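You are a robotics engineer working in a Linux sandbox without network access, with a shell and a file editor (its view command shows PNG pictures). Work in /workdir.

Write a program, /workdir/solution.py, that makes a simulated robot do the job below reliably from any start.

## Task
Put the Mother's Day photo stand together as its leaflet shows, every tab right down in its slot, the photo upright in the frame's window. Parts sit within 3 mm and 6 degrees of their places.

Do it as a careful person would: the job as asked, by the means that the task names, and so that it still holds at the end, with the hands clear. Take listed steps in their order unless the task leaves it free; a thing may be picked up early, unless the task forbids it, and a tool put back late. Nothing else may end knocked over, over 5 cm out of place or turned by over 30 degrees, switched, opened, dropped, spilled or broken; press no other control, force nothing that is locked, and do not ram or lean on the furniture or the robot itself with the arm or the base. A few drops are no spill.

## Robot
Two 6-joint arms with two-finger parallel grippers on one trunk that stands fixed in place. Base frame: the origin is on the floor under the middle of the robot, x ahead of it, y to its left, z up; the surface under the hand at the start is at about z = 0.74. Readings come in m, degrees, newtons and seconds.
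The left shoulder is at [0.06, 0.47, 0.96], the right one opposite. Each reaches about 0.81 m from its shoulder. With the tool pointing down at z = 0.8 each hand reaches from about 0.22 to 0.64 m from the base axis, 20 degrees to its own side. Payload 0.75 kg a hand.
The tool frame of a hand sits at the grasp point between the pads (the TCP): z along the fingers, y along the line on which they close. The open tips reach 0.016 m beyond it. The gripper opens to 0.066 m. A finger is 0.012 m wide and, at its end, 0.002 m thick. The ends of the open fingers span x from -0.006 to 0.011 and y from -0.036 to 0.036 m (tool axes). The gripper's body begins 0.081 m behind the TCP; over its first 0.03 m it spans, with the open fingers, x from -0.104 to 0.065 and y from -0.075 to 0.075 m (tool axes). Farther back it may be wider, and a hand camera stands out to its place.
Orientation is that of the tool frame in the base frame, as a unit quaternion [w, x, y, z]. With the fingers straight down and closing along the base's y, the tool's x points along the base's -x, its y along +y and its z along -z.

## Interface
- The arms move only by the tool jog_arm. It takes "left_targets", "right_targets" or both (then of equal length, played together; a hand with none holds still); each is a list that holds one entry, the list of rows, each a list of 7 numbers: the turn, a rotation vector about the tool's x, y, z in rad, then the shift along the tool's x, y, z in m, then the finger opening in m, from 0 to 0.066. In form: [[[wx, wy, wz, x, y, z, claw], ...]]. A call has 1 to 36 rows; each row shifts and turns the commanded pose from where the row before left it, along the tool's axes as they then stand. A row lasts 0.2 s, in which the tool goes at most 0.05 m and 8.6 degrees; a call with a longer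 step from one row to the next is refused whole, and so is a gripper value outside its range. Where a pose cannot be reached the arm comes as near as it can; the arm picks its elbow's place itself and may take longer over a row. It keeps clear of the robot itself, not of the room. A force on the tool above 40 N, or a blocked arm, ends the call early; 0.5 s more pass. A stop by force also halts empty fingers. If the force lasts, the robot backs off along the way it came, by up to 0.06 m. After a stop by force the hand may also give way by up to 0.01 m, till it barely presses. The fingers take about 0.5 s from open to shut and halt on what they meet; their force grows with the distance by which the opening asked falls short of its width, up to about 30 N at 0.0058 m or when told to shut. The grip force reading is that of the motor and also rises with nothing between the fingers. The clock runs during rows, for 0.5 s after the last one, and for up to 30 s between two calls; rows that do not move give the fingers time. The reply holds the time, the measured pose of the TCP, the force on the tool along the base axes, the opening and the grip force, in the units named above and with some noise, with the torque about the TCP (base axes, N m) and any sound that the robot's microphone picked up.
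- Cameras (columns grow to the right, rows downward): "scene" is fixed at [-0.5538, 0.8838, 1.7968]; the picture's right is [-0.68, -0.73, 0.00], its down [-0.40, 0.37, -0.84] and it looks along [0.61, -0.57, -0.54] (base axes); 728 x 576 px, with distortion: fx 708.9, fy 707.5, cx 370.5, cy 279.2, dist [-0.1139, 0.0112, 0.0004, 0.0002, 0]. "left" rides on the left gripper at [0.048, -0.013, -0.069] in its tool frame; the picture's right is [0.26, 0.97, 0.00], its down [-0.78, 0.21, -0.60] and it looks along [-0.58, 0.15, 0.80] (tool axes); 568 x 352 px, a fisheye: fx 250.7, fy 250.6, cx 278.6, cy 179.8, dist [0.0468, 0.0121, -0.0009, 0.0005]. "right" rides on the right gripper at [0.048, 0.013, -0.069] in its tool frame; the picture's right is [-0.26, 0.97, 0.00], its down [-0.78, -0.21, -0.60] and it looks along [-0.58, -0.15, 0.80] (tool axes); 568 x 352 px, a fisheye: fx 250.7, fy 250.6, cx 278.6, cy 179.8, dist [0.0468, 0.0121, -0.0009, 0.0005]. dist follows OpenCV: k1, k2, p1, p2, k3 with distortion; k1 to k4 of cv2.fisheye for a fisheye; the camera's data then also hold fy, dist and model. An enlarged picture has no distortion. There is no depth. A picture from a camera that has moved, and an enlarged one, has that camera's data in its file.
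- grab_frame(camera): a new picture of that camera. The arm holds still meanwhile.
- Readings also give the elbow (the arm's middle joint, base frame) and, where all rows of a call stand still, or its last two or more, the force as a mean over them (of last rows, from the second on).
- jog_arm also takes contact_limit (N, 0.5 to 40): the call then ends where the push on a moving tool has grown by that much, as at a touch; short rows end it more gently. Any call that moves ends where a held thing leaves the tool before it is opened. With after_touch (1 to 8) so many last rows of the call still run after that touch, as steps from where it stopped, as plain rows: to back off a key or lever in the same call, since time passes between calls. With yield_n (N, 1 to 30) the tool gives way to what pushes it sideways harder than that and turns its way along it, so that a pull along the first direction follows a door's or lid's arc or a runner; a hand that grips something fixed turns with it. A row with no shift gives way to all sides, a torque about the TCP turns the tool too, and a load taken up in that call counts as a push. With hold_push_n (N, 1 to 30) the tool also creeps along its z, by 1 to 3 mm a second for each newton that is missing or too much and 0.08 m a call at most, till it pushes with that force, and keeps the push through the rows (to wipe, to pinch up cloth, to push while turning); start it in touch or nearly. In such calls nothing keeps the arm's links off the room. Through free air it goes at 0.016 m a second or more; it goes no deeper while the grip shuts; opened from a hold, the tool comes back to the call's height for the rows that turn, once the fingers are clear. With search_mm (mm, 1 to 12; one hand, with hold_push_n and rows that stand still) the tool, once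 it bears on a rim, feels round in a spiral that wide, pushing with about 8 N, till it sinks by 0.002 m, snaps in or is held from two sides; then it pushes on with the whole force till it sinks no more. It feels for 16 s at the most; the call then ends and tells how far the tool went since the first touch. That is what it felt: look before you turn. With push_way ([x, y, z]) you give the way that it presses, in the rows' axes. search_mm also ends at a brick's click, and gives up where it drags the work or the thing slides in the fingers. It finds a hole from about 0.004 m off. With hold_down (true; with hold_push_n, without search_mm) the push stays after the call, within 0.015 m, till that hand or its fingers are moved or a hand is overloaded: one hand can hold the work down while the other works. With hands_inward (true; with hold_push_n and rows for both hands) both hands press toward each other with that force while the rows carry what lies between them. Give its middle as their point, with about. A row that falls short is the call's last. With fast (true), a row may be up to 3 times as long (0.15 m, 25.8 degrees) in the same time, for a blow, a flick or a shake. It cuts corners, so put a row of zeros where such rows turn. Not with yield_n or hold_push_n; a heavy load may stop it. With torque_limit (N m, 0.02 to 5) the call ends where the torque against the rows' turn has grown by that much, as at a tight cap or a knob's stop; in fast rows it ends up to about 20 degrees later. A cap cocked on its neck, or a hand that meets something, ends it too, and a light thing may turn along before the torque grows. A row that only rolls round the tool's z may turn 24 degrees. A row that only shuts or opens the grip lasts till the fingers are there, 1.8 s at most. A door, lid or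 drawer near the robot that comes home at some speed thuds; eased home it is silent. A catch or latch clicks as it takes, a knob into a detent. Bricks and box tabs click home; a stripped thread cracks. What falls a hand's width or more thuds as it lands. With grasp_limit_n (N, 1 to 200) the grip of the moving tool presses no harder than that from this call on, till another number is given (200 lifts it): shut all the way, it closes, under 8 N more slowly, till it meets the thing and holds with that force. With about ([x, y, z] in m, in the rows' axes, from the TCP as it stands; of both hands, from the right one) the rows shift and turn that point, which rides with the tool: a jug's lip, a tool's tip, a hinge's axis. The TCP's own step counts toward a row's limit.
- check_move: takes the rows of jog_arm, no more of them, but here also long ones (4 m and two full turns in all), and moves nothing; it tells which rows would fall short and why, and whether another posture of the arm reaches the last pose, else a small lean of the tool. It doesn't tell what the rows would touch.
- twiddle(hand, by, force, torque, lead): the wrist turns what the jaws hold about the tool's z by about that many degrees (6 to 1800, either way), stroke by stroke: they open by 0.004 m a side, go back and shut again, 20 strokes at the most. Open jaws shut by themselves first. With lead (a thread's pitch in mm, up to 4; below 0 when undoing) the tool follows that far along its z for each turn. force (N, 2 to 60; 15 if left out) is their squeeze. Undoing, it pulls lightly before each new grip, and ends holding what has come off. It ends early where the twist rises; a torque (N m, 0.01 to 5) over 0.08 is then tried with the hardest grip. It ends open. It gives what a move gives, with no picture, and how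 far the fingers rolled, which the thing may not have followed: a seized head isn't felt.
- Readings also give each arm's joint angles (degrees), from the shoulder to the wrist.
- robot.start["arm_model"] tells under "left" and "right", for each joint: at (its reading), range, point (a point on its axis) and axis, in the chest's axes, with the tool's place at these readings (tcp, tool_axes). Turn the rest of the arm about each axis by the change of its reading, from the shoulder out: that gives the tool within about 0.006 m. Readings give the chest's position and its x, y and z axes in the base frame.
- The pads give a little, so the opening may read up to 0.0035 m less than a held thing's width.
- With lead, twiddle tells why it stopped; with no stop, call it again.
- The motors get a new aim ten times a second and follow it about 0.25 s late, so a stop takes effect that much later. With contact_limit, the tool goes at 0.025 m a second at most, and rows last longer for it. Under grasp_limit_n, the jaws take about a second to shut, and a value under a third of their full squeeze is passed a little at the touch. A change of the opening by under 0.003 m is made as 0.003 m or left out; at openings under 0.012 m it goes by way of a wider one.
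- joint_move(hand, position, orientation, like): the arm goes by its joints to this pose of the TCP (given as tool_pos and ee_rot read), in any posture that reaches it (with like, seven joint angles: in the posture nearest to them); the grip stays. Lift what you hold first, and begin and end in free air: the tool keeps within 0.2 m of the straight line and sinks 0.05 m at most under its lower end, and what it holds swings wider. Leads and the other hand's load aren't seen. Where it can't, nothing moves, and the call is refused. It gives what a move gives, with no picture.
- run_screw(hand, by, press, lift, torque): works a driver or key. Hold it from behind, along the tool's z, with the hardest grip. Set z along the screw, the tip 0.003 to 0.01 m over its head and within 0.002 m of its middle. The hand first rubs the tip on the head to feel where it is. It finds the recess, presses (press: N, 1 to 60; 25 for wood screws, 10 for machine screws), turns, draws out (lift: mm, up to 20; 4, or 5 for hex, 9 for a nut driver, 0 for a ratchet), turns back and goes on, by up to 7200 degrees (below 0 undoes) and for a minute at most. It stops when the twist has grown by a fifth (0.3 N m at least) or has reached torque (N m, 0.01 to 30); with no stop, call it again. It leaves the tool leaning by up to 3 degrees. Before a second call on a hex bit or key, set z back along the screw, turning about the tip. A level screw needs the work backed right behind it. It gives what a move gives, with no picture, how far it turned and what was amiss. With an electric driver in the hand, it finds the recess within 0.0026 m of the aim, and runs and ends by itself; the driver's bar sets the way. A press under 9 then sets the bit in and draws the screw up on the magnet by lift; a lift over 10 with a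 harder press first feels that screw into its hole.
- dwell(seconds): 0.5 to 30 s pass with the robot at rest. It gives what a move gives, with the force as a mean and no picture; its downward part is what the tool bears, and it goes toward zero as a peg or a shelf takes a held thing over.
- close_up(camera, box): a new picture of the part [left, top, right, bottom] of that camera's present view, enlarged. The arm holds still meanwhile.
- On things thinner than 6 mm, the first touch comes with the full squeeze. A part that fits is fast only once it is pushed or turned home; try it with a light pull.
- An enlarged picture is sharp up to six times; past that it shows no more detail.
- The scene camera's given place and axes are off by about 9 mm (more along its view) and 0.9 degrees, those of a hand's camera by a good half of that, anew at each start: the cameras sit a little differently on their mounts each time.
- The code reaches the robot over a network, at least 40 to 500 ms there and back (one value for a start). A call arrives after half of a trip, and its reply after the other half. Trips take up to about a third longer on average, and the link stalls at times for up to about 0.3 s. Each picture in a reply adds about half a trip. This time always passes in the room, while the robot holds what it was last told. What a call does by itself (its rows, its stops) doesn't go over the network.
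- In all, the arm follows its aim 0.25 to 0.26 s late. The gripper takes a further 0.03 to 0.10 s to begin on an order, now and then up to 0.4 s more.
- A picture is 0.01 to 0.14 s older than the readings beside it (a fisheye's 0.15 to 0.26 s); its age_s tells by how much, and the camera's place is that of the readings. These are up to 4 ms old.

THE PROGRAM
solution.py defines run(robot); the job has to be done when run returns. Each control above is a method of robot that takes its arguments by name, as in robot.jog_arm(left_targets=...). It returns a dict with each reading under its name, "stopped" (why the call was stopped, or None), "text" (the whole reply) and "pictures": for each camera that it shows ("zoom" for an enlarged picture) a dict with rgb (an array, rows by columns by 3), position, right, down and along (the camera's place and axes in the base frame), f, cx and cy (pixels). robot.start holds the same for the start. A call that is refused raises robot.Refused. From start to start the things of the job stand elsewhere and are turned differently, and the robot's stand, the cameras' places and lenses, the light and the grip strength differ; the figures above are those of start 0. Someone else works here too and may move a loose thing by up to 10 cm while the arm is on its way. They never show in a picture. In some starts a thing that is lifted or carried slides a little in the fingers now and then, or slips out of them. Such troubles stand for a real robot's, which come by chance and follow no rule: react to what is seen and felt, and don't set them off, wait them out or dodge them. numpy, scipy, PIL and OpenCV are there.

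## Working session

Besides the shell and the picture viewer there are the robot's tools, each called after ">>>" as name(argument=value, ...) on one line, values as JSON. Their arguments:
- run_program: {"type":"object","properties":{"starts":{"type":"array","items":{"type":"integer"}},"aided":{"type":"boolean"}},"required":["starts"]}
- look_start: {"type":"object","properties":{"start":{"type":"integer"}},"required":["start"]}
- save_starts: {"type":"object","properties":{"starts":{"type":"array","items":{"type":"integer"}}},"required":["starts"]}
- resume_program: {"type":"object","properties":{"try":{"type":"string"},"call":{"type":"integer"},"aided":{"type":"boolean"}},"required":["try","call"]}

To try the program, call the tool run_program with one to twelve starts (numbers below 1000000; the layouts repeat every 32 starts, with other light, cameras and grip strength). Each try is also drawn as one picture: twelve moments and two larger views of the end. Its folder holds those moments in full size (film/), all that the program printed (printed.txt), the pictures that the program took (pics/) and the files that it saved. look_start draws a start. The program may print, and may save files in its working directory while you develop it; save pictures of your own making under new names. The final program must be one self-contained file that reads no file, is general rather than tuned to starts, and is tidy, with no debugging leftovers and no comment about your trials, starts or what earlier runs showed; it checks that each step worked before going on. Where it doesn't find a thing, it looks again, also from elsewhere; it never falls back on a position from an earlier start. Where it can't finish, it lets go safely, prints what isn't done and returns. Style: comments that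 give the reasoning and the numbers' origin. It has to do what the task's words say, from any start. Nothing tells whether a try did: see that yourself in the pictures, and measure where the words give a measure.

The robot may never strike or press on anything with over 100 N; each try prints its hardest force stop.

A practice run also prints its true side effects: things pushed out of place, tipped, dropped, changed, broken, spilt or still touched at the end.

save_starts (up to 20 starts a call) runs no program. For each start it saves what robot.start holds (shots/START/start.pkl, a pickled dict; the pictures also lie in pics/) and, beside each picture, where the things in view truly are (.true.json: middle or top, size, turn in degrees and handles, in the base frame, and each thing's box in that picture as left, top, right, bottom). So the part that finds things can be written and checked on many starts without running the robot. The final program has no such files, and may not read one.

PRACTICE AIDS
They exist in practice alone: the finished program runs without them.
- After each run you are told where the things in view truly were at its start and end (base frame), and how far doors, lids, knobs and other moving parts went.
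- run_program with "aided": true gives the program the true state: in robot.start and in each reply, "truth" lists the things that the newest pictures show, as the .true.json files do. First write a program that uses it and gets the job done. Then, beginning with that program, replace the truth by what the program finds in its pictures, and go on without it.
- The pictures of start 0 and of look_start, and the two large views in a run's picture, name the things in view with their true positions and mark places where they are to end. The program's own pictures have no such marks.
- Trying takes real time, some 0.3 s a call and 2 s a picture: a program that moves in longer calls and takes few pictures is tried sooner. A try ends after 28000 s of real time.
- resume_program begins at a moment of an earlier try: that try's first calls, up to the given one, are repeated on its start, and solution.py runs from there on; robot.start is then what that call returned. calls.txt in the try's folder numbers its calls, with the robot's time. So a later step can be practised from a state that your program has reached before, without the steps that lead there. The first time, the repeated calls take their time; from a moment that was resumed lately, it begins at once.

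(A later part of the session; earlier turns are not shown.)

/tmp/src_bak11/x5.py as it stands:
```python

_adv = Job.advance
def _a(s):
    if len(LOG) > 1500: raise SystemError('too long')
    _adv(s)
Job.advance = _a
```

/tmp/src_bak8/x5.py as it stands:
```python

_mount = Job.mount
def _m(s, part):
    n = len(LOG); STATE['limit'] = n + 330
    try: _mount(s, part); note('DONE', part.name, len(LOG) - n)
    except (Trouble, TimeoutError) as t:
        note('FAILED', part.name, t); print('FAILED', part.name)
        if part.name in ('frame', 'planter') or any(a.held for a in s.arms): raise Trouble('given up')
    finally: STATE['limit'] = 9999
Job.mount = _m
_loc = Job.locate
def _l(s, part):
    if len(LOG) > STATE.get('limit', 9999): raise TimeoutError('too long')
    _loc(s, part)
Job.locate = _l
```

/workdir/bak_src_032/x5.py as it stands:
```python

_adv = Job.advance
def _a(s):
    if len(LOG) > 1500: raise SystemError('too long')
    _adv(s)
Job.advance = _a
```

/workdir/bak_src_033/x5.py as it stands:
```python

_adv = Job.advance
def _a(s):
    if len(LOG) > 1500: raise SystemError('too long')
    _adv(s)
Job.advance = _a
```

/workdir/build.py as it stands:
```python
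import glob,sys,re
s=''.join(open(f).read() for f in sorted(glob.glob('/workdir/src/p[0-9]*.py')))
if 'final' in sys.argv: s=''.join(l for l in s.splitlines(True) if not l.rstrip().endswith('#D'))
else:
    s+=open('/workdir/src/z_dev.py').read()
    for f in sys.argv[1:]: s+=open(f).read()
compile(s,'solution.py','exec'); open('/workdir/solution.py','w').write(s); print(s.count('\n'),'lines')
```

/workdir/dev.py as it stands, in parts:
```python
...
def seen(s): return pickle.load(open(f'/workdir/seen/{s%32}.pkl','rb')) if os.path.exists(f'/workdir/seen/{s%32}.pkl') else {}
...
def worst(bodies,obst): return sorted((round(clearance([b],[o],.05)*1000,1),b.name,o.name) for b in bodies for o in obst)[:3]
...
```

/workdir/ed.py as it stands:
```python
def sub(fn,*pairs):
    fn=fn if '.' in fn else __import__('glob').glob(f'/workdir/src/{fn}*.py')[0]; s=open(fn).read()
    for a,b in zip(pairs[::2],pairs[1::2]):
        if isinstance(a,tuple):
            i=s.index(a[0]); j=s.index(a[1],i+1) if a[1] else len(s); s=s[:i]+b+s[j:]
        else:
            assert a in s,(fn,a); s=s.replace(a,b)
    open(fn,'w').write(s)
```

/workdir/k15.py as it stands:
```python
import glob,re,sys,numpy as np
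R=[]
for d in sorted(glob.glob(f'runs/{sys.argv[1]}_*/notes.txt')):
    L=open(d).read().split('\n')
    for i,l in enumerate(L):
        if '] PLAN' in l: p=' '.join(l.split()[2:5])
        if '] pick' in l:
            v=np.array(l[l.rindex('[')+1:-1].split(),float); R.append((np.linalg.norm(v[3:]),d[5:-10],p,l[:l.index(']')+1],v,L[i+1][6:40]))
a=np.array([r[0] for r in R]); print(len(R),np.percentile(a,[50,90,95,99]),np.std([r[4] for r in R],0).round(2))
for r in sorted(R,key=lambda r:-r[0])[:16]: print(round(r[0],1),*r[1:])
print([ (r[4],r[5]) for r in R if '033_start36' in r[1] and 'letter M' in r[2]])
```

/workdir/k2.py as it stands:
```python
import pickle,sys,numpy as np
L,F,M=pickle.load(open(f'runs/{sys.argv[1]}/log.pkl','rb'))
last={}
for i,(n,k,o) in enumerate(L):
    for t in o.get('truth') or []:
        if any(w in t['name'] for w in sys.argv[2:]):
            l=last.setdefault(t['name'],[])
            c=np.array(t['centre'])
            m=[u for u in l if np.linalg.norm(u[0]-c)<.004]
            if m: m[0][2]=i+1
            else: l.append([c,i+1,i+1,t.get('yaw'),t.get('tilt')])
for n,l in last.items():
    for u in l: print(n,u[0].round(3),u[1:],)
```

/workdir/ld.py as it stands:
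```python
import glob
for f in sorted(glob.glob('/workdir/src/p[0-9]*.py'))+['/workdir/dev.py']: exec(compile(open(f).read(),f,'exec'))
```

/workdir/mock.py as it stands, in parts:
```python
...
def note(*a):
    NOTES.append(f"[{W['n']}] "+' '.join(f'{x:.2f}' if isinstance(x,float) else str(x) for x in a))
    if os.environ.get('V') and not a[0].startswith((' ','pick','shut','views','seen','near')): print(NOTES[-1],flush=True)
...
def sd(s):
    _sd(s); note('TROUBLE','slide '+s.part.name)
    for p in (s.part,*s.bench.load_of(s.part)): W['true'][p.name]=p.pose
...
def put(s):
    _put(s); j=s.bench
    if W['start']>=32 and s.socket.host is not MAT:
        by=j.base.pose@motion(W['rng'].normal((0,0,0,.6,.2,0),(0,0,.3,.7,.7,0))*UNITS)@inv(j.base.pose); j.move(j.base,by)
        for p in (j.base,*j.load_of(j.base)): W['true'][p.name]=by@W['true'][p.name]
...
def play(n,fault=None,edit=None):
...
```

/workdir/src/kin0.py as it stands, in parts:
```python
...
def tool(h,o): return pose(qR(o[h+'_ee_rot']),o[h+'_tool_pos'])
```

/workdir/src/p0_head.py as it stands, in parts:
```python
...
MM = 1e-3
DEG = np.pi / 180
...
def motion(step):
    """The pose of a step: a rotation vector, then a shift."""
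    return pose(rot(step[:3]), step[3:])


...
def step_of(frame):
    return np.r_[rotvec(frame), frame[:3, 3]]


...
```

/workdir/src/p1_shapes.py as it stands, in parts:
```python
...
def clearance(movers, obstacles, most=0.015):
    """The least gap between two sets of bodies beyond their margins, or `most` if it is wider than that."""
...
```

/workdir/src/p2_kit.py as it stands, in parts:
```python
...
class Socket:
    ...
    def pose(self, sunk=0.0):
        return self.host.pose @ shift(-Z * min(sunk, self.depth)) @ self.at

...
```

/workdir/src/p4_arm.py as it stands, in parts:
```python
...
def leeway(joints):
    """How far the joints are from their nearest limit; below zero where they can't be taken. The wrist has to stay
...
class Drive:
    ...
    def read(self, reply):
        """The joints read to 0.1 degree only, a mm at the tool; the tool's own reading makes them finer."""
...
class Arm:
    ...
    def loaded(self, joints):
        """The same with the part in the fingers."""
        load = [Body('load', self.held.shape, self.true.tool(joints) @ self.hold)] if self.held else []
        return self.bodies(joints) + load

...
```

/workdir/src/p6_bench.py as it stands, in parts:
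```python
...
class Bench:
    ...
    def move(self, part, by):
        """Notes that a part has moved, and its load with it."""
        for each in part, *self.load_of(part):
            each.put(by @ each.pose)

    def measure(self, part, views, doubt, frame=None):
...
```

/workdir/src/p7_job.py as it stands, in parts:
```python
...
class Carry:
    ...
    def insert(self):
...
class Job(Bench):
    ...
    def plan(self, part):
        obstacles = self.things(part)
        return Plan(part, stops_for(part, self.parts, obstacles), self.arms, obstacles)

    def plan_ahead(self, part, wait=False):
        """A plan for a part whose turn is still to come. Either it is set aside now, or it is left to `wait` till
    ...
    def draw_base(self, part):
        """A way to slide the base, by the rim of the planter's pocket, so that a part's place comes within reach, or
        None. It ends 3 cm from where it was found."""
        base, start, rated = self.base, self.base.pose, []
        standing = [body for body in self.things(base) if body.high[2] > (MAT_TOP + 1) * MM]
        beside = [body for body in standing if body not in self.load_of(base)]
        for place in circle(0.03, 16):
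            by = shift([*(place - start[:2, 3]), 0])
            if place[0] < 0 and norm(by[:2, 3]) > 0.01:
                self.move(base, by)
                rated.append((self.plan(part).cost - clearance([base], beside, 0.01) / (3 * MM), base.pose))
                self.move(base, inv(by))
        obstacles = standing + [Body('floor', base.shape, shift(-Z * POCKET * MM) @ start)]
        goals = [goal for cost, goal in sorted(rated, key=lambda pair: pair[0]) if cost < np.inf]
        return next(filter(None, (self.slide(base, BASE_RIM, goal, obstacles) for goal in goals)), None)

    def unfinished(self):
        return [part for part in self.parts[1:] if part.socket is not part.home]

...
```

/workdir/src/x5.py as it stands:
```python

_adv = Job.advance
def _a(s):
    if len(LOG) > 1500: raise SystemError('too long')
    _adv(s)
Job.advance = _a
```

```bash
cd /workdir && export OMP_NUM_THREADS=1 && cat > /tmp/e.py <<'EOF'
import sys; sys.path.insert(0,'/workdir')
from ed import sub
sub('p6',"            each.put(by @ each.pose)\n","            each.put(motion(step_of(by @ each.pose)))  # rounding errors must not build up\n")
sub('p7',"""                rated.append((self.plan(part).cost - clearance([base], beside, 0.01) / (3 * MM), base.pose))
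""","""                later = sum(min(self.plan_ahead(each, wait=True).cost, 15) for each in self.unfinished() if each.socket)
                rated.append((self.plan(part).cost + later - clearance([base], beside, 0.01) / (2 * MM), base.pose))
""")
sub('mock.py',"note('TROUBLE','slide '+s.part.name)","note('TROUBLE','slide '+s.part.name,(s.part.pose[:2,3]/MM).round())")
EOF
python3 /tmp/e.py; (python3 mock.py 41 9 54 > o1 2>&1 & python3 mock.py 48 16 86 > o2 2>&1; wait); cat o1 o2
```

```text
41 648 72s ok {'slide base [ -6. -30.]': 1}
9 644 74s ok {'slide base [ -6. -30.]': 1}
54 589 44s ok 
48 680 82s ok {'slide base [-17. -25.]': 1, 'the right arm has no free way': 1}
16 679 84s ok {'slide base [-17. -25.]': 1, 'the right arm has no free way': 1}
86 586 48s ok 
```

```bash
cd /workdir && export OMP_NUM_THREADS=1 && (python3 mock.py $(seq 32 63) > o3 2>&1 &) ; cat > k17.py <<'EOF'
__name__='x'; exec(open('mock.py').read())
_r=route
def route(arm,goal,ob):
    o=_r(arm,goal,ob)
    if not o and arm.held:
        P=__builtins__.print; P(arm.joints/DEG,goal/DEG,leeway(goal)/DEG,worst(arm.loaded(arm.joints),ob),worst(arm.loaded(goal),ob),arm.tool[:3],arm.true.tool(goal)[:3],sep='\n'); os._exit(0)
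    return o
play(int(sys.argv[1]))
EOF
python3 -u k17.py 16
```

```text
[-1.   45.72 81.78 41.6  77.58 48.23]
[  34.61   40.66   97.74   79.51   39.18 -120.12]
28.841029516655745
[(np.float64(1.3), 'load', 'second short rose'), (np.float64(5.8), 'finger', 'second short rose'), (np.float64(6.1), 'finger', 'second short rose')]
[(np.float64(24.2), 'palm', 'planter'), (np.float64(25.0), 'load', 'mat'), (np.float64(27.7), 'finger', 'mat')]
[[-0.27  0.93 -0.26 -0.05]
 [ 0.66  0.38  0.65 -0.34]
 [ 0.7   0.   -0.71  0.8 ]]
[[ 0.   -1.   -0.   -0.13]
 [-0.66 -0.    0.75 -0.06]
 [-0.75 -0.   -0.66  0.79]]
```

```bash
cd /workdir && awk -F'[][]' '$2>=620 && $2<=730' runs/035_start100/notes.txt | grep -vE "cam |views|room|sighting| part |base" | cut -c1-130 | head -36; echo; awk -F'[][]' '$2>=109 && $2<=250' runs/035_start123/notes.txt | grep -vE "cam |views|room| part |base" | awk '!/sighting/ || $(NF-2)>0.45' | cut -c1-130 | head -40; python3 k2.py 035_start123 short 2>&1 | head -20
```

```text
[620]    fit616 right letter M 0.97 397 [-0.    0.   -0.03  0.07  0.02  0.35]
[620] seen True True [ 0.08 -0.03  0.08 -0.44  0.72  9.78]
[622] near [0.27 1.82 6.26] peck [ 0.04  0.08  0.08 -0.18  0.02 -4.41] [-3.6 -6.8  1.6]
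[623]   sink [  0.33  -0.4    0.16   0.61   1.36 -13.44] [-3.5 -2.6  6.3]
[623] IN right letter M 6
[633]    fit624 right letter M 0.61 318 [ 0.18  0.36 -0.25  0.91  0.37 -0.38]
[633] seen False True [  0.17   0.37  -0.25   0.9    0.39 -13.38]
[633] checkpoint 206.51
[633] ADVANCE right letter M 
[645]    fit632 right letter M 0.30 795 [ 0.52  0.43  1.96  0.16  0.52 -0.14]
[645]    fit633 right letter M 0.21 852 [-2.25  0.8   0.1   0.01  0.06  3.72]
[645]    fit634 right letter M 0.24 868 [-0.25 -0.81  0.46  0.25 -0.04  0.16]
[645]    fit635 right letter M 0.31 787 [ 0.28 -0.04  0.36  0.07  0.19 -0.05]
[656]    fit739 right letter M 0.22 764 [ 0.38  0.59 -0.53  0.37 -0.1  -0.67]
[656]    fit740 right letter M 0.20 816 [-0.42  3.1   0.96  0.27 -0.2   0.49]
[656]    fit741 right letter M 0.21 842 [-0.5   1.36  0.16 -0.42 -0.1  -1.49]
[656]    fit742 right letter M 0.20 678 [ 0.06 -0.88  0.65  0.01  0.02 -3.65]
[704] TROUBLE the right letter M is nowhere to be seen
[704] checkpoint 254.74
[714]    fit1008 strut 0.99 90 [-0.28 -0.45 -0.15 -0.26 -0.01  0.7 ]
[714]    fit1009 frame 0.94 580 [-0.46  0.17 -0.47 -0.21  0.43 -1.62]
[714]    fit1010 heart crest 0.90 343 [-0.11 -0.71  0.08  0.08 -0.    0.07]
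[714]    fit1011 dress form 0.73 1030 [-0.54  0.11  0.05 -0.52 -0.28 -0.97]
[714]    fit1012 hat 0.88 469 [ 1.38  0.38 -0.05  0.05 -1.38  0.46]
[714]    fit1013 letter O 0.77 232 [-0.2   0.04 -1.19 -0.34  0.03 -0.37]
[714]    fit1014 left letter M 0.94 205 [-0.02  0.12 -0.25  0.09 -0.03 -0.13]
[714] INSPECT []
[714] ADVANCE right letter M 
[725]    fit1022 right letter M 0.98 772 [ 0.01 -0.04  0.01  0.21  0.46  0.02]
[725]    fit1023 right letter M 0.98 772 [ 0.02 -0.03  0.02  0.19  0.46 -5.97]
[725]    fit1024 right letter M 0.36 862 [-0.18  0.29 -0.05 -0.01  0.38 -0.26]
[725]    fit1025 right letter M 0.98 772 [ 0.04 -0.02  0.02  0.01  0.03 -0.  ]
[725] checkpoint 259.55
[725] ADVANCE planter 

[109]   sighting pink [216.73 -96.43 789.98] 2 1.00 19 0.37
[109]   sighting pink [ 188.54 -216.15  784.99] 2 0.66 47 0.25
[109] checkpoint 113.65
[109] ADVANCE second short rose ASIDE
[172]   sighting pink [ 206.9  -149.69  792.15] 4 0.62 52 0.44
[172]   sighting pink [ 211.06 -160.52  796.69] 4 1.00 17 0.62
[172]   sighting pink [ 195.42 -175.43  767.63] 3 1.00 8 0.63
[172] TROUBLE the second short rose is elsewhere
[172] checkpoint 128.71
[181] INSPECT []
[181] ADVANCE second short rose ASIDE
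[247]   sighting pink [ 198.42 -113.    766.73] 3 1.00 16 0.56
[247]   sighting pink [ 210.54 -101.98  775.62] 3 0.80 15 0.51
[247]   sighting pink [ 186.5  -169.17  764.36] 4 0.46 91 0.48
[247] TROUBLE the second short rose is nowhere to be seen
[247] checkpoint 145.94
short paper rose [ 0.385 -0.299  0.758] [1, 545, -177.0, 86]
short paper rose [ 0.625 -0.257  0.758] [1, 981, 33.0, 49]
short paper rose [ 0.385 -0.295  0.758] [546, 668, -177.0, 86]
short paper rose [ 0.385 -0.291  0.758] [669, 820, -177.0, 86]
short paper rose [ 0.385 -0.287  0.758] [821, 869, -177.0, 86]
short paper rose [ 0.386 -0.287  0.796] [870, 871, -178.0, 86]
short paper rose [ 0.468 -0.067  0.84 ] [872, 872, -163.0, 2]
short paper rose [ 0.475 -0.068  0.84 ] [873, 873, -164.0, 1]
short paper rose [ 0.475 -0.069  0.829] [874, 883, -164.0, 1]
short paper rose [ 0.477 -0.069  0.821] [884, 884, -165.0, 0]
short paper rose [ 0.476 -0.07   0.815] [885, 888, -165.0, 1]
short paper rose [ 0.474 -0.07   0.809] [889, 896, -164.0, 2]
short paper rose [ 0.474 -0.069  0.8  ] [897, 1111, -164.0, 2]
short paper rose [ 0.629 -0.257  0.758] [982, 982, 22.0, 52]
short paper rose [ 0.63  -0.258  0.798] [983, 984, 22.0, 52]
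short paper rose [ 0.475 -0.106  0.84 ] [985, 985, -103.0, 2]
short paper rose [ 0.476 -0.106  0.827] [986, 1018, -103.0, 2]
short paper rose [ 0.474 -0.103  0.82 ] [996, 1019, -104.0, 1]
short paper rose [ 0.475 -0.102  0.828] [1010, 1010, -106.0, 1]
short paper rose [ 0.475 -0.104  0.815] [1020, 1030, -106.0, 1]
```

```bash
cd /workdir && awk -F'[][]' '$2>=620 && $2<=714' runs/035_start100/notes.txt | grep -E "base|views" | cut -c1-100 | head -24; cat o3
```

```text
[620] views [-153.  149.  103.] [ 73. 182. 118.]
[620]    fit611 base 0.94 517 [-0.   -0.   -0.01  0.3   0.02 -0.  ]
[620]    fit612 base 0.98 265 [-0.01 -0.01 -0.01  0.23  0.37  0.63]
[620]    fit613 base 0.80 104 [ 0.    0.    0.    0.12 -0.16 -0.93]
[620]    fit614 base 1.00 228 [-0.    0.   -0.01  0.06  0.05 -0.19]
[620]    fit615 base 0.75 32 [ 0.    0.    0.    0.05 -0.01 -0.  ]
[633] views [ 73. 182. 118.] [-70. 174.  46.]
[633]    fit619 base 0.81 460 [-0.    0.    0.01  3.47 -6.93  0.  ]
[633]    fit620 base 0.29 76 [-0.    0.    0.    1.05  1.31  0.35]
[633]    fit621 base 0.97 308 [-0.    0.01 -0.    0.68  1.57 -6.64]
[633]    fit622 base 0.50 30 [-0.    0.    0.    0.03  0.01  0.01]
[633]    fit623 base 0.99 245 [ 0.    0.   -0.    0.    0.04 -0.1 ]
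[645]    fit628 base 0.75 1077 [ 0.    0.   -0.11 -2.09  0.72  0.  ]
[645]    fit629 base 0.93 286 [ 0.    0.    0.    0.34 -0.49 -0.12]
[645]    fit630 base 0.87 327 [ 0.    0.01 -0.01  0.06  1.15 -0.58]
[645]    fit631 base 0.94 272 [-0.    0.01 -0.01 -0.01  0.32 -0.09]
[656]    fit735 base 0.99 78 [-0.   -0.    0.08  1.47  7.69  0.  ]
[656]    fit736 base 1.00 40 [ 0.   -0.   -0.   -0.25 -0.38 -0.14]
[656]    fit737 base 0.00 0 [0. 0. 0. 0. 0. 0.]
[656]    fit738 base 1.00 32 [-0.   -0.    0.    0.    0.13  0.08]
[714]    fit1004 base 0.92 975 [-0.    0.   -0.05 -0.43 -0.15  0.  ]
[714]    fit1005 base 0.99 94 [-0.   -0.    0.    0.4   0.66 -0.38]
[714]    fit1006 base 0.92 306 [-0.   -0.    0.01  0.27  0.7  -0.19]
[714]    fit1007 base 0.92 353 [-0.01 -0.    0.01  0.54  0.16 -0.48]
32 620 69s ok 
```

```bash
cd /workdir && cat src/x7.py; grep -n "BACK OUT" runs/033_start36/notes.txt; python3 - <<'EOF'
import pickle
L,F,M=pickle.load(open('runs/033_start36/log.pkl','rb'))
for i,l in enumerate(L):
    if l[2]['stopped']: print(i+1,l[2]['right_width'],l[2]['right_grip_force'],l[2]['right_ft_force'],l[2]['t'],L[i-1][2]['t'],L[i-1][2]['right_width'],l[2]['stopped'])
EOF
cat o3
```

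```text
def _asm(s):
    s.find_room(); s.find([p for p in s.parts if not p.known], s.survey())
    part = s.parts[9]; c = Carry(s, part, s.plan(part).legs[0]); c.approach(); c.descend()
    arm, d, w = c.arm, c.arm.drive, c.leg.grip.width
    at = part.pose @ c.leg.start.turn @ c.leg.grip.tool; res = {}
    def fast(): d.set_fingers(0)
    def staged():
        for o in w + 3 * MM, w, w - 3 * MM: d.set_fingers(o, 1)
        d.set_fingers(0)
    def one(): d.set_fingers(w, 1); d.set_fingers(0)
    for rep in range(6):
        for off in 0, 1, -1, 2, -2, 3.5, -3.5:
            for f in fast, one, staged:
                try:
                    arm.glide(at @ shift([0, off * MM, -6 * MM]), at @ shift(Y * off * MM)); o = step_of(inv(at) @ arm.tool)[4] / MM
                    f(); note(f.__name__, o, d.width / MM, d.squeeze, d.force)
                except Trouble as t:
                    note(f.__name__, o, 'STOP', t); res.setdefault(f.__name__, []).append((round(o, 1), str(t)[40:125]))
                d.set_fingers(w + 13 * MM, 1)
    print(res); arm.glide(shift(Z * .06) @ arm.tool)
Job.assemble = _asm
811:[630] BACK OUT the right arm stopped: stopped in row 1 (right hand): the force on the tool passed its limit at 157 N (the readings are from after the stop); the commanded pose is now the measured one
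630 0.0443 0.0 [3.5, 0.4, 2.5] 1808.0 1806.9 0.045 stopped in row 1 (right hand): the force on the tool passed its limit at 157 N (the readings are from after the stop); the commanded pose is now the measured one
32 620 69s ok 
```

```bash
cd /workdir && export OMP_NUM_THREADS=1; python3 mock.py $(seq 64 93) > o4 2>&1; sleep 30; cat o3 o4 | grep -v "ok $"; cat o3 o4 | wc -l
```

```text
Still running in the background as job /tmp/bash_jobs.1000/9687e39c4c54 (pid 15346).
```

```bash
cd /workdir && sleep 60; cat o3 o4 | grep -v "ok $" | cut -c1-250; cat o3 o4 | wc -l; pgrep -f mock.py
```

```text
41 648 69s ok {'slide base [ -6. -30.]': 1}
47 633 58s ok {'slide tall rose [ 163. -251.]': 1}
48 680 70s ok {'slide base [-17. -25.]': 1, 'the right arm has no free way': 1}
55 661 99s ok {'slide first short rose [ 64. -13.]': 1}
73 643 74s ok {'slide base [ -6. -30.]': 1}
79 639 57s ok {'slide tall rose [ 163. -251.]': 1}
80 671 70s ok {'slide base [-17. -25.]': 1, 'the right arm has no free way': 1}
62
```

```bash
cd /workdir && cp -r src bak_src_036 && python3 build.py src/x5.py && rm -rf runs/032_*/pics runs/034_*/pics; df -h /workdir | tail -1
```

```text
2262 lines
/dev/vda        252G  5.5G   76G   7% /
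```

>>> run_program(starts=[101,106,118,122,96,111,112,137,150,131], aided=true)

```text
start 101: the program ran to its end; ended at 2128 s after 791 calls; force stops 0; side effects: none; picture: runs/036_start101/film.png
truly, at the start (base frame, m): pocket frame middle [0.587, 0.259, 0.831], turned -90.0 degrees; mounted photo middle [0.504, 0.259, 0.81], turned -90.0 degrees; heart crest middle [0.417, 0.259, 0.779], turned -90.0 degrees; sloping strut middle [0.571, -0.341, 0.799], turned -90.0 degrees; navy dress form middle [0.587, -0.241, 0.84], turned -90.0 degrees; little sun hat middle [0.303, 0.234, 0.757], turned -132.0 degrees; letter m middle [0.497, -0.206, 0.772], turned -90.0 degrees; letter o middle [0.497, -0.336, 0.773], turned -90.0 degrees; letter m middle [0.497, -0.271, 0.772], turned -90.0 degrees; matchbox planter middle [0.405, 0.066, 0.763], turned -166.0 degrees; short paper rose middle [0.618, -0.089, 0.758], turned -83.0 degrees; short paper rose middle [0.684, -0.356, 0.749], turned 150.0 degrees; tall paper rose middle [0.424, -0.166, 0.755], turned 58.0 degrees; photo stand project board middle [0.462, -0.006, 0.753], turned -90.0 degrees; slotted base middle [0.502, -0.006, 0.759], turned -90.0 degrees
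truly, at the end (base frame, m): pocket frame middle [0.51, 0.045, 0.838], turned -89.0 degrees; mounted photo middle [0.51, 0.045, 0.845], turned -89.0 degrees; heart crest middle [0.51, 0.045, 0.935], turned -89.0 degrees; sloping strut middle [0.536, 0.046, 0.805], turned -89.0 degrees; navy dress form middle [0.526, -0.069, 0.847], turned -89.0 degrees; little sun hat middle [0.527, -0.07, 0.935], turned -44.0 degrees; letter m middle [0.468, 0.008, 0.779], turned -89.0 degrees; letter o middle [0.468, 0.045, 0.779], turned -89.0 degrees; letter m middle [0.467, 0.082, 0.779], turned -89.0 degrees; matchbox planter middle [0.475, -0.098, 0.777], turned -89.0 degrees; short paper rose middle [0.474, -0.081, 0.797], turned -179.0 degrees; short paper rose middle [0.475, -0.114, 0.797], turned -149.0 degrees; tall paper rose middle [0.475, -0.098, 0.808], turned 151.0 degrees
The photo stand is put together.
791 calls 3177 s, cpu 201

start 106: the program ran to its end; ended at 2006 s after 696 calls; force stops 0; side effects: none; picture: runs/036_start106/film.png
truly, at the start (base frame, m): pocket frame middle [0.487, 0.259, 0.831], turned -90.0 degrees; mounted photo middle [0.404, 0.259, 0.81], turned -90.0 degrees; heart crest middle [0.317, 0.259, 0.779], turned -90.0 degrees; sloping strut middle [0.471, -0.341, 0.799], turned -90.0 degrees; navy dress form middle [0.487, -0.241, 0.84], turned -90.0 degrees; little sun hat middle [0.329, -0.172, 0.758], turned -94.0 degrees; letter m middle [0.397, -0.206, 0.772], turned -90.0 degrees; letter o middle [0.397, -0.336, 0.773], turned -90.0 degrees; letter m middle [0.397, -0.271, 0.772], turned -90.0 degrees; matchbox planter middle [0.503, -0.059, 0.763], turned -129.0 degrees; short paper rose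 middle [0.494, -0.175, 0.758], turned 67.0 degrees; short paper rose middle [0.452, -0.262, 0.758], turned -141.0 degrees; tall paper rose middle [0.348, -0.247, 0.755], turned 10.0 degrees; slotted base middle [0.402, -0.006, 0.759], turned -90.0 degrees; photo stand project board middle [0.362, -0.006, 0.753], turned -90.0 degrees; photo stand leaflet middle [0.675, -0.069, 0.873], turned -90.0 degrees
truly, at the end (base frame, m): pocket frame middle [0.409, 0.052, 0.838], turned -90.0 degrees; mounted photo middle [0.409, 0.052, 0.845], turned -90.0 degrees; heart crest middle [0.409, 0.054, 0.935], turned -90.0 degrees; navy dress form middle [0.423, -0.063, 0.847], turned -90.0 degrees; little sun hat middle [0.423, -0.062, 0.935], turned -141.0 degrees; letter m middle [0.366, 0.016, 0.779], turned -90.0 degrees; letter o middle [0.366, 0.053, 0.779], turned -90.0 degrees; letter m middle [0.366, 0.09, 0.779], turned -90.0 degrees; matchbox planter middle [0.37, -0.09, 0.777], turned -90.0 degrees; short paper rose middle [0.369, -0.107, 0.797], turned 145.0 degrees; short paper rose middle [0.369, -0.073, 0.797], turned 165.0 degrees; tall paper rose middle [0.371, -0.091, 0.808], turned -165.0 degrees; cardboard base middle [0.572, 0.511, 0.745], turned 98.0 degrees
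The photo stand is put together.
696 calls 3015 s, cpu 167

start 118: the program ran to its end; ended at 2222 s after 806 calls; force stops 0; side effects: none; picture: runs/036_start118/film.png
truly, at the start (base frame, m): pocket frame middle [0.637, 0.159, 0.831], turned -90.0 degrees; mounted photo middle [0.554, 0.159, 0.81], turned -90.0 degrees; heart crest middle [0.467, 0.159, 0.779], turned -90.0 degrees; sloping strut middle [0.621, -0.441, 0.799], turned -90.0 degrees; navy dress form middle [0.637, -0.341, 0.84], turned -90.0 degrees; little sun hat middle [0.368, -0.001, 0.757], turned 99.0 degrees; letter m middle [0.547, -0.306, 0.772], turned -90.0 degrees; letter o middle [0.547, -0.436, 0.773], turned -90.0 degrees; letter m middle [0.547, -0.371, 0.772], turned -90.0 degrees; matchbox planter middle [0.399, -0.377, 0.763], turned -109.0 degrees; short paper rose middle [0.372, -0.19, 0.774], turned 52.0 degrees; short paper rose middle [0.497, -0.356, 0.758], turned 13.0 degrees; tall paper rose middle [0.399, -0.174, 0.755], turned -126.0 degrees; photo stand project board middle [0.512, -0.106, 0.753], turned -90.0 degrees; slotted base middle [0.552, -0.106, 0.759], turned -90.0 degrees
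truly, at the end (base frame, m): pocket frame middle [0.542, -0.04, 0.838], turned -92.0 degrees; mounted photo middle [0.542, -0.04, 0.845], turned -92.0 degrees; heart crest middle [0.541, -0.04, 0.935], turned -92.0 degrees; navy dress form middle [0.552, -0.156, 0.847], turned -91.0 degrees; little sun hat middle [0.552, -0.156, 0.935], turned 40.0 degrees; letter m middle [0.498, -0.075, 0.779], turned -92.0 degrees; letter o middle [0.499, -0.038, 0.779], turned -91.0 degrees; letter m middle [0.5, -0.001, 0.779], turned -91.0 degrees; matchbox planter middle [0.499, -0.181, 0.777], turned 88.0 degrees; short paper rose middle [0.498, -0.197, 0.797], turned 178.0 degrees; short paper rose middle [0.5, -0.163, 0.797], turned 103.0 degrees; tall paper rose middle [0.5, -0.181, 0.808], turned 148.0 degrees
The photo stand is put together.
806 calls 3579 s, cpu 188

start 122: the program ran to its end; ended at 3010 s after 1017 calls; force stops 0; side effects: none; picture: runs/036_start122/film.png
truly, at the start (base frame, m): pocket frame middle [0.537, 0.159, 0.831], turned -90.0 degrees; mounted photo middle [0.454, 0.159, 0.81], turned -90.0 degrees; heart crest middle [0.367, 0.159, 0.779], turned -90.0 degrees; sloping strut middle [0.521, -0.441, 0.799], turned -90.0 degrees; navy dress form middle [0.537, -0.341, 0.84], turned -90.0 degrees; little sun hat middle [0.294, 0.044, 0.757], turned 103.0 degrees; letter m middle [0.447, -0.306, 0.772], turned -90.0 degrees; letter o middle [0.447, -0.436, 0.773], turned -90.0 degrees; letter m middle [0.447, -0.371, 0.772], turned -90.0 degrees; matchbox planter middle [0.508, 0.066, 0.763], turned 12.0 degrees; short paper rose middle [0.39, -0.268, 0.758], turned 174.0 degrees; short paper rose middle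 [0.363, -0.482, 0.758], turned -115.0 degrees; tall paper rose middle [0.291, -0.487, 0.752], turned -148.0 degrees; slotted base middle [0.452, -0.106, 0.759], turned -90.0 degrees; photo stand project board middle [0.412, -0.106, 0.753], turned -90.0 degrees; photo stand leaflet middle [0.731, -0.174, 0.873], turned -91.0 degrees
truly, at the end (base frame, m): pocket frame middle [0.462, -0.053, 0.838], turned -90.0 degrees; mounted photo middle [0.462, -0.053, 0.845], turned -90.0 degrees; heart crest middle [0.462, -0.052, 0.935], turned -90.0 degrees; sloping strut middle [0.487, -0.053, 0.805], turned -90.0 degrees; navy dress form middle [0.475, -0.168, 0.847], turned -90.0 degrees; little sun hat middle [0.475, -0.169, 0.935], turned 31.0 degrees; letter m middle [0.418, -0.089, 0.779], turned -90.0 degrees; letter o middle [0.419, -0.052, 0.779], turned -90.0 degrees; letter m middle [0.419, -0.015, 0.779], turned -90.0 degrees; matchbox planter middle [0.422, -0.195, 0.777], turned -91.0 degrees; short paper rose middle [0.423, -0.179, 0.797], turned 164.0 degrees; short paper rose middle [0.421, -0.213, 0.797], turned 164.0 degrees; tall paper rose middle [0.422, -0.196, 0.808], turned 60.0 degrees; cardboard base middle [0.638, 0.4, 0.745], turned 100.0 degrees
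The photo stand is put together.
1017 calls 4315 s, cpu 248

start 96: the program ran to its end; ended at 2208 s after 725 calls; force stops 0; side effects: none; picture: runs/036_start96/film.png
truly, at the start (base frame, m): pocket frame middle [0.587, 0.259, 0.831], turned -90.0 degrees; mounted photo middle [0.504, 0.259, 0.81], turned -90.0 degrees; heart crest middle [0.417, 0.259, 0.779], turned -90.0 degrees; sloping strut middle [0.571, -0.341, 0.799], turned -90.0 degrees; navy dress form middle [0.587, -0.241, 0.84], turned -90.0 degrees; little sun hat middle [0.399, -0.004, 0.757], turned -91.0 degrees; letter m middle [0.497, -0.206, 0.772], turned -90.0 degrees; letter o middle [0.497, -0.336, 0.773], turned -90.0 degrees; letter m middle [0.497, -0.271, 0.772], turned -90.0 degrees; matchbox planter middle [0.342, -0.16, 0.763], turned 150.0 degrees; short paper rose middle [0.538, -0.162, 0.758], turned 113.0 degrees; short paper rose middle [0.363, -0.051, 0.758], turned 59.0 degrees; tall paper rose middle [0.376, -0.331, 0.755], turned -25.0 degrees; photo stand project board middle [0.462, -0.006, 0.753], turned -90.0 degrees; slotted base middle [0.502, -0.006, 0.759], turned -90.0 degrees
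truly, at the end (base frame, m): pocket frame middle [0.51, 0.048, 0.838], turned -89.0 degrees; mounted photo middle [0.51, 0.048, 0.845], turned -89.0 degrees; heart crest middle [0.51, 0.048, 0.935], turned -89.0 degrees; sloping strut middle [0.535, 0.048, 0.805], turned -89.0 degrees; navy dress form middle [0.525, -0.067, 0.847], turned -89.0 degrees; little sun hat middle [0.525, -0.067, 0.935], turned -67.0 degrees; letter m middle [0.468, 0.011, 0.779], turned -89.0 degrees; letter o middle [0.467, 0.048, 0.779], turned -90.0 degrees; letter m middle [0.467, 0.085, 0.779], turned -89.0 degrees; matchbox planter middle [0.473, -0.095, 0.777], turned 91.0 degrees; short paper rose middle [0.472, -0.078, 0.797], turned 75.0 degrees; short paper rose middle [0.473, -0.112, 0.797], turned 75.0 degrees; tall paper rose middle [0.472, -0.096, 0.808], turned 91.0 degrees; cardboard base middle [0.618, 0.458, 0.745], turned 93.0 degrees
The photo stand is put together.
725 calls 3330 s, cpu 184

start 111: the program ran to its end; ended at 2311 s after 855 calls; force stops 0; side effects: none; picture: runs/036_start111/film.png
truly, at the start (base frame, m): pocket frame middle [0.587, 0.259, 0.831], turned -90.0 degrees; mounted photo middle [0.504, 0.259, 0.81], turned -90.0 degrees; heart crest middle [0.417, 0.259, 0.779], turned -90.0 degrees; sloping strut middle [0.571, -0.341, 0.799], turned -90.0 degrees; navy dress form middle [0.587, -0.241, 0.84], turned -90.0 degrees; little sun hat middle [0.401, 0.06, 0.757], turned -53.0 degrees; letter m middle [0.497, -0.206, 0.772], turned -90.0 degrees; letter o middle [0.497, -0.336, 0.773], turned -90.0 degrees; letter m middle [0.497, -0.271, 0.772], turned -90.0 degrees; matchbox planter middle [0.302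, -0.07, 0.763], turned -162.0 degrees; short paper rose middle [0.635, -0.304, 0.753], turned -60.0 degrees; tall paper rose middle [0.641, -0.227, 0.746], turned -28.0 degrees; photo stand project board middle [0.462, -0.006, 0.753], turned -90.0 degrees; slotted base middle [0.502, -0.006, 0.759], turned -90.0 degrees; photo stand leaflet middle [0.767, 0.072, 0.873], turned -85.0 degrees
truly, at the end (base frame, m): pocket frame middle [0.518, 0.045, 0.838], turned -91.0 degrees; mounted photo middle [0.518, 0.045, 0.845], turned -91.0 degrees; heart crest middle [0.518, 0.045, 0.935], turned -91.0 degrees; sloping strut middle [0.543, 0.045, 0.805], turned -92.0 degrees; navy dress form middle [0.53, -0.07, 0.847], turned -91.0 degrees; little sun hat middle [0.53, -0.07, 0.935], turned -91.0 degrees; letter m middle [0.475, 0.01, 0.779], turned -91.0 degrees; letter o middle [0.475, 0.047, 0.779], turned -91.0 degrees; letter m middle [0.475, 0.084, 0.779], turned -91.0 degrees; matchbox planter middle [0.477, -0.096, 0.777], turned 90.0 degrees; short paper rose middle [0.478, -0.113, 0.797], turned 74.0 degrees; short paper rose middle [0.477, -0.079, 0.797], turned 169.0 degrees; tall paper rose middle [0.476, -0.095, 0.808], turned 45.0 degrees; cardboard base middle [0.602, 0.482, 0.745], turned 107.0 degrees
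The photo stand is put together.
855 calls 3635 s, cpu 207

start 112: the program ran to its end; ended at 2250 s after 793 calls; force stops 0; side effects: none; picture: runs/036_start112/film.png
truly, at the start (base frame, m): pocket frame middle [0.637, 0.259, 0.831], turned -90.0 degrees; mounted photo middle [0.554, 0.259, 0.81], turned -90.0 degrees; heart crest middle [0.467, 0.259, 0.779], turned -90.0 degrees; sloping strut middle [0.621, -0.341, 0.799], turned -90.0 degrees; navy dress form middle [0.637, -0.241, 0.84], turned -90.0 degrees; little sun hat middle [0.346, 0.053, 0.757], turned -54.0 degrees; letter m middle [0.547, -0.206, 0.772], turned -90.0 degrees; letter o middle [0.547, -0.336, 0.773], turned -90.0 degrees; letter m middle [0.547, -0.271, 0.772], turned -90.0 degrees; matchbox planter middle [0.424, -0.361, 0.763], turned -97.0 degrees; short paper rose middle [0.498, -0.339, 0.775], turned -77.0 degrees; short paper rose middle [0.399, -0.243, 0.758], turned 148.0 degrees; tall paper rose middle [0.398, -0.177, 0.755], turned 21.0 degrees; photo stand project board middle [0.512, -0.006, 0.753], turned -90.0 degrees; slotted base middle [0.552, -0.006, 0.759], turned -90.0 degrees
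truly, at the end (base frame, m): pocket frame middle [0.549, 0.021, 0.838], turned -89.0 degrees; mounted photo middle [0.549, 0.021, 0.845], turned -89.0 degrees; heart crest middle [0.549, 0.022, 0.935], turned -89.0 degrees; navy dress form middle [0.565, -0.093, 0.847], turned -89.0 degrees; little sun hat middle [0.565, -0.094, 0.935], turned -27.0 degrees; letter m middle [0.507, -0.015, 0.779], turned -90.0 degrees; letter o middle [0.507, 0.022, 0.779], turned -89.0 degrees; letter m middle [0.506, 0.059, 0.779], turned -89.0 degrees; matchbox planter middle [0.512, -0.122, 0.777], turned -90.0 degrees; short paper rose middle [0.513, -0.104, 0.797], turned 150.0 degrees; short paper rose middle [0.512, -0.139, 0.797], turned 60.0 degrees; tall paper rose middle [0.512, -0.123, 0.808], turned 106.0 degrees; cardboard base middle [0.63, 0.494, 0.745], turned 74.0 degrees
The photo stand is put together.
793 calls 3342 s, cpu 215

start 137: the program ran to its end; ended at 2132 s after 804 calls; force stops 0; side effects: none; picture: runs/036_start137/film.png
truly, at the start (base frame, m): pocket frame middle [0.637, 0.259, 0.831], turned -90.0 degrees; mounted photo middle [0.554, 0.259, 0.81], turned -90.0 degrees; heart crest middle [0.467, 0.259, 0.779], turned -90.0 degrees; sloping strut middle [0.621, -0.341, 0.799], turned -90.0 degrees; navy dress form middle [0.637, -0.241, 0.84], turned -90.0 degrees; little sun hat middle [0.349, 0.005, 0.757], turned 69.0 degrees; letter m middle [0.547, -0.206, 0.772], turned -90.0 degrees; letter o middle [0.547, -0.336, 0.773], turned -90.0 degrees; letter m middle [0.547, -0.271, 0.772], turned -90.0 degrees; matchbox planter middle [0.356, -0.214, 0.763], turned -145.0 degrees; short paper rose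 middle [0.322, -0.094, 0.765], turned 11.0 degrees; short paper rose middle [0.449, -0.163, 0.758], turned -130.0 degrees; tall paper rose middle [0.491, -0.18, 0.755], turned 47.0 degrees; photo stand project board middle [0.512, -0.006, 0.753], turned -90.0 degrees; slotted base middle [0.552, -0.006, 0.759], turned -90.0 degrees
truly, at the end (base frame, m): pocket frame middle [0.557, 0.023, 0.838], turned -90.0 degrees; mounted photo middle [0.557, 0.023, 0.845], turned -90.0 degrees; heart crest middle [0.557, 0.025, 0.935], turned -90.0 degrees; sloping strut middle [0.582, 0.024, 0.805], turned -90.0 degrees; navy dress form middle [0.571, -0.091, 0.847], turned -90.0 degrees; little sun hat middle [0.571, -0.091, 0.935], turned 109.0 degrees; letter m middle [0.515, -0.013, 0.779], turned -90.0 degrees; letter o middle [0.514, 0.025, 0.779], turned -90.0 degrees; letter m middle [0.514, 0.061, 0.779], turned -90.0 degrees; matchbox planter middle [0.519, -0.118, 0.777], turned 90.0 degrees; short paper rose middle [0.518, -0.135, 0.797], turned 150.0 degrees; short paper rose middle [0.519, -0.101, 0.797], turned 150.0 degrees; tall paper rose middle [0.517, -0.118, 0.808], turned 120.0 degrees; cardboard base middle [0.654, 0.467, 0.745], turned 94.0 degrees
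The photo stand is put together.
804 calls 4008 s, cpu 211

start 150: the program ran to its end; ended at 2463 s after 931 calls; force stops 0; side effects: none; picture: runs/036_start150/film.png
truly, at the start (base frame, m): pocket frame middle [0.637, 0.159, 0.831], turned -90.0 degrees; mounted photo middle [0.554, 0.159, 0.81], turned -90.0 degrees; heart crest middle [0.467, 0.159, 0.779], turned -90.0 degrees; sloping strut middle [0.621, -0.441, 0.799], turned -90.0 degrees; navy dress form middle [0.637, -0.341, 0.84], turned -90.0 degrees; little sun hat middle [0.368, -0.001, 0.757], turned 99.0 degrees; letter m middle [0.547, -0.306, 0.772], turned -90.0 degrees; letter o middle [0.547, -0.436, 0.773], turned -90.0 degrees; letter m middle [0.547, -0.371, 0.772], turned -90.0 degrees; matchbox planter middle [0.399, -0.377, 0.763], turned -109.0 degrees; short paper rose middle [0.372, -0.19, 0.774], turned 52.0 degrees; short paper rose middle [0.497, -0.356, 0.758], turned 13.0 degrees; tall paper rose middle [0.399, -0.174, 0.755], turned -126.0 degrees; photo stand project board middle [0.512, -0.106, 0.753], turned -90.0 degrees; slotted base middle [0.552, -0.106, 0.759], turned -90.0 degrees
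truly, at the end (base frame, m): pocket frame middle [0.54, -0.045, 0.838], turned -92.0 degrees; mounted photo middle [0.541, -0.044, 0.845], turned -92.0 degrees; heart crest middle [0.54, -0.045, 0.935], turned -92.0 degrees; sloping strut middle [0.566, -0.046, 0.805], turned -91.0 degrees; navy dress form middle [0.551, -0.16, 0.847], turned -92.0 degrees; little sun hat middle [0.552, -0.16, 0.935], turned 104.0 degrees; letter m middle [0.497, -0.08, 0.779], turned -91.0 degrees; letter o middle [0.498, -0.042, 0.779], turned -92.0 degrees; letter m middle [0.499, -0.006, 0.779], turned -92.0 degrees; matchbox planter middle [0.498, -0.185, 0.777], turned 88.0 degrees; short paper rose middle [0.497, -0.202, 0.797], turned 179.0 degrees; short paper rose middle [0.498, -0.169, 0.797], turned 88.0 degrees; tall paper rose middle [0.497, -0.186, 0.808], turned 147.0 degrees
The photo stand is put together.
931 calls 4093 s, cpu 206

start 131: the program ran to its end; ended at 2282 s after 752 calls; force stops 0; side effects: none; picture: runs/036_start131/film.png
truly, at the start (base frame, m): pocket frame middle [0.587, 0.259, 0.831], turned -90.0 degrees; mounted photo middle [0.504, 0.259, 0.81], turned -90.0 degrees; heart crest middle [0.417, 0.259, 0.779], turned -90.0 degrees; sloping strut middle [0.571, -0.341, 0.799], turned -90.0 degrees; navy dress form middle [0.587, -0.241, 0.84], turned -90.0 degrees; little sun hat middle [0.284, 0.183, 0.755], turned -175.0 degrees; letter m middle [0.497, -0.206, 0.772], turned -90.0 degrees; letter o middle [0.497, -0.336, 0.773], turned -90.0 degrees; letter m middle [0.497, -0.271, 0.772], turned -90.0 degrees; matchbox planter middle [0.343, -0.412, 0.752], turned -172.0 degrees; short paper rose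 middle [0.307, -0.031, 0.758], turned -4.0 degrees; short paper rose middle [0.368, -0.299, 0.758], turned -8.0 degrees; tall paper rose middle [0.466, -0.199, 0.755], turned -175.0 degrees; photo stand project board middle [0.462, -0.006, 0.753], turned -90.0 degrees; slotted base middle [0.502, -0.006, 0.759], turned -90.0 degrees
truly, at the end (base frame, m): pocket frame middle [0.516, 0.053, 0.838], turned -91.0 degrees; mounted photo middle [0.516, 0.053, 0.845], turned -91.0 degrees; heart crest middle [0.516, 0.054, 0.935], turned -90.0 degrees; sloping strut middle [0.541, 0.052, 0.805], turned -90.0 degrees; navy dress form middle [0.529, -0.063, 0.847], turned -90.0 degrees; little sun hat middle [0.529, -0.063, 0.935], turned -26.0 degrees; letter m middle [0.473, 0.016, 0.779], turned -90.0 degrees; letter o middle [0.473, 0.054, 0.779], turned -91.0 degrees; letter m middle [0.473, 0.091, 0.779], turned -90.0 degrees; matchbox planter middle [0.476, -0.089, 0.777], turned -91.0 degrees; short paper rose middle [0.476, -0.072, 0.797], turned 180.0 degrees; short paper rose middle [0.475, -0.107, 0.797], turned -54.0 degrees; tall paper rose middle [0.477, -0.09, 0.808], turned 119.0 degrees
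The photo stand is put together.
752 calls 3446 s, cpu 178
```

```bash
cd /workdir; for d in runs/036_*; do echo == $d; grep -E "TROUBLE|BACK OUT|INSPECT \['|NUDGE|check False" $d/notes.txt | cut -c1-130; grep "] IN " $d/notes.txt | awk '{printf "%s ", $NF}'; echo -n ' | '; grep -E "risen|IN .*rose" $d/notes.txt | awk '{printf "%s ", ($2=="IN"?"IN":$3+0)}'; echo -n " | seenFalse "; grep -c "seen.*False" $d/notes.txt; done; python3 k15.py 036 | head -6; for s in 106 118 112; do python3 k2.py 036_start$s strut | tail -1; done
```

```text
== runs/036_start101
3 2 1 2 1 4 1 3 1 1 1 1 2 1  | 0.25 0 -0.25 IN 3.5 0 0 0 IN 0 0 0 IN  | seenFalse 0
== runs/036_start106
[672] INSPECT ['heart crest']
4 1 3 1 1 1 1 1 1 1 1 1 1  | 0 0 -0.25 IN 0.25 0 0 IN 0 0 0 IN  | seenFalse 0
== runs/036_start111
[757] NUDGE tall rose 4.61 [-0.   -0.   11.84 11.26 13.28  0.  ] right [ 0.13  0.26 -0.96]
[757] NUDGE tall rose 4.12 [ 0.    0.   26.23 16.54 11.9   0.  ] right [ 0.13  0.26 -0.96]
[830] INSPECT ['first short rose']
1 3 3 1 2 2 1 3 1 1 2 4 1 1  | 0 0 0.25 1.5 0 0 0 IN 0 0.25 -0.25 IN 0 0 IN  | seenFalse 1
== runs/036_start112
2 1 1 1 2 1 5 1 3 1 1 1 1 1  | 0 0 IN 0 0 0 IN 0 0 0.25 IN  | seenFalse 1
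== runs/036_start118
1 2 1 2 1 1 9 2 2 1 2 1 2  | 1.5 0 -0.25 -0.5 IN 0.25 0 -0.25 IN 1 2.25 0 0 0 IN  | seenFalse 0
== runs/036_start122
[717] BACK OUT the second short rose is not seen as it should sit over its place
[729] TROUBLE the second short rose is not seen as it should sit over its place
[879] check False [ 1.39 -0.99 -0.02]
[907] BACK OUT the tall rose has slid too far in the fingers
[919] TROUBLE the tall rose has slid too far in the fingers
[995] INSPECT ['first short rose']
1 4 2 1 1 1 1 1 4 1 1 1 1 1  | 0 0 0 IN 4 4.5 0.25 0 0 IN 3 0.25 0 3.5 2.25 0 0 IN  | seenFalse 3
== runs/036_start131
3 1 1 1 1 5 2 1 4 1 1 1 2 1  | 0.25 0 IN 0.5 0 0 0 IN 0 0 0 IN  | seenFalse 1
== runs/036_start137
[764] INSPECT ['tall rose']
[784] INSPECT ['first short rose']
3 1 1 2 1 1 1 1 5 1 1 1 1 1  | 0 0 IN 0 0 IN 0 0 0 IN  | seenFalse 1
== runs/036_start150
[910] INSPECT ['second short rose']
2 20 1 4 5 1 1 2 2 1 1 1 1  | 0 0 0.25 IN 0 0 0 IN 0.25 0.25 IN  | seenFalse 1
== runs/036_start96
[627] check False [ 0.8  -1.96  0.01]
1 1 1 1 1 1 3 1 1 1 1 1 2 1  | 0 0.25 0 IN 0 0 0 0 0 IN -0.25 0 IN  | seenFalse 1
161 [1.04790267 2.14198506 2.63531782 3.56402035] [0.19 0.19 0.18 0.95 0.74 0.73]
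4.0 036_start111 left letter M [414] [-0.31 -0.64 -0.27 -3.8   1.   -0.62] pick [-0.13 -0.36 -0.55 -1.77  1.2
3.7 036_start111 left letter M [411] [-0.03 -0.33 -0.33 -3.67 -0.21 -0.21] pick [-0.31 -0.64 -0.27 -3.8   1. 
3.5 036_start122 left letter M [400] [ 0.37  0.54  0.12  3.18 -1.27 -0.65] pick [ 0.15  0.03  0.24  0.06 -0.4
3.4 036_start137 strut inf [] [56] [-0.15  0.4  -0.15  2.56  0.01 -2.27] ick [-0.17  0.17  0.11  1.3  -0.08
3.2 036_start118 frame 4.05 [('left', [119] [-0.5   0.09  0.42 -2.5   1.91 -0.7 ] pick [-0.28  0.3  -0.13  0.56  0.3
sloping strut [0.435 0.049 0.805] [132, 696, -90.0, 0]
sloping strut [ 0.566 -0.044  0.805] [396, 806, -91.0, 0]
sloping strut [0.573 0.023 0.805] [441, 793, -89.0, 0]
```

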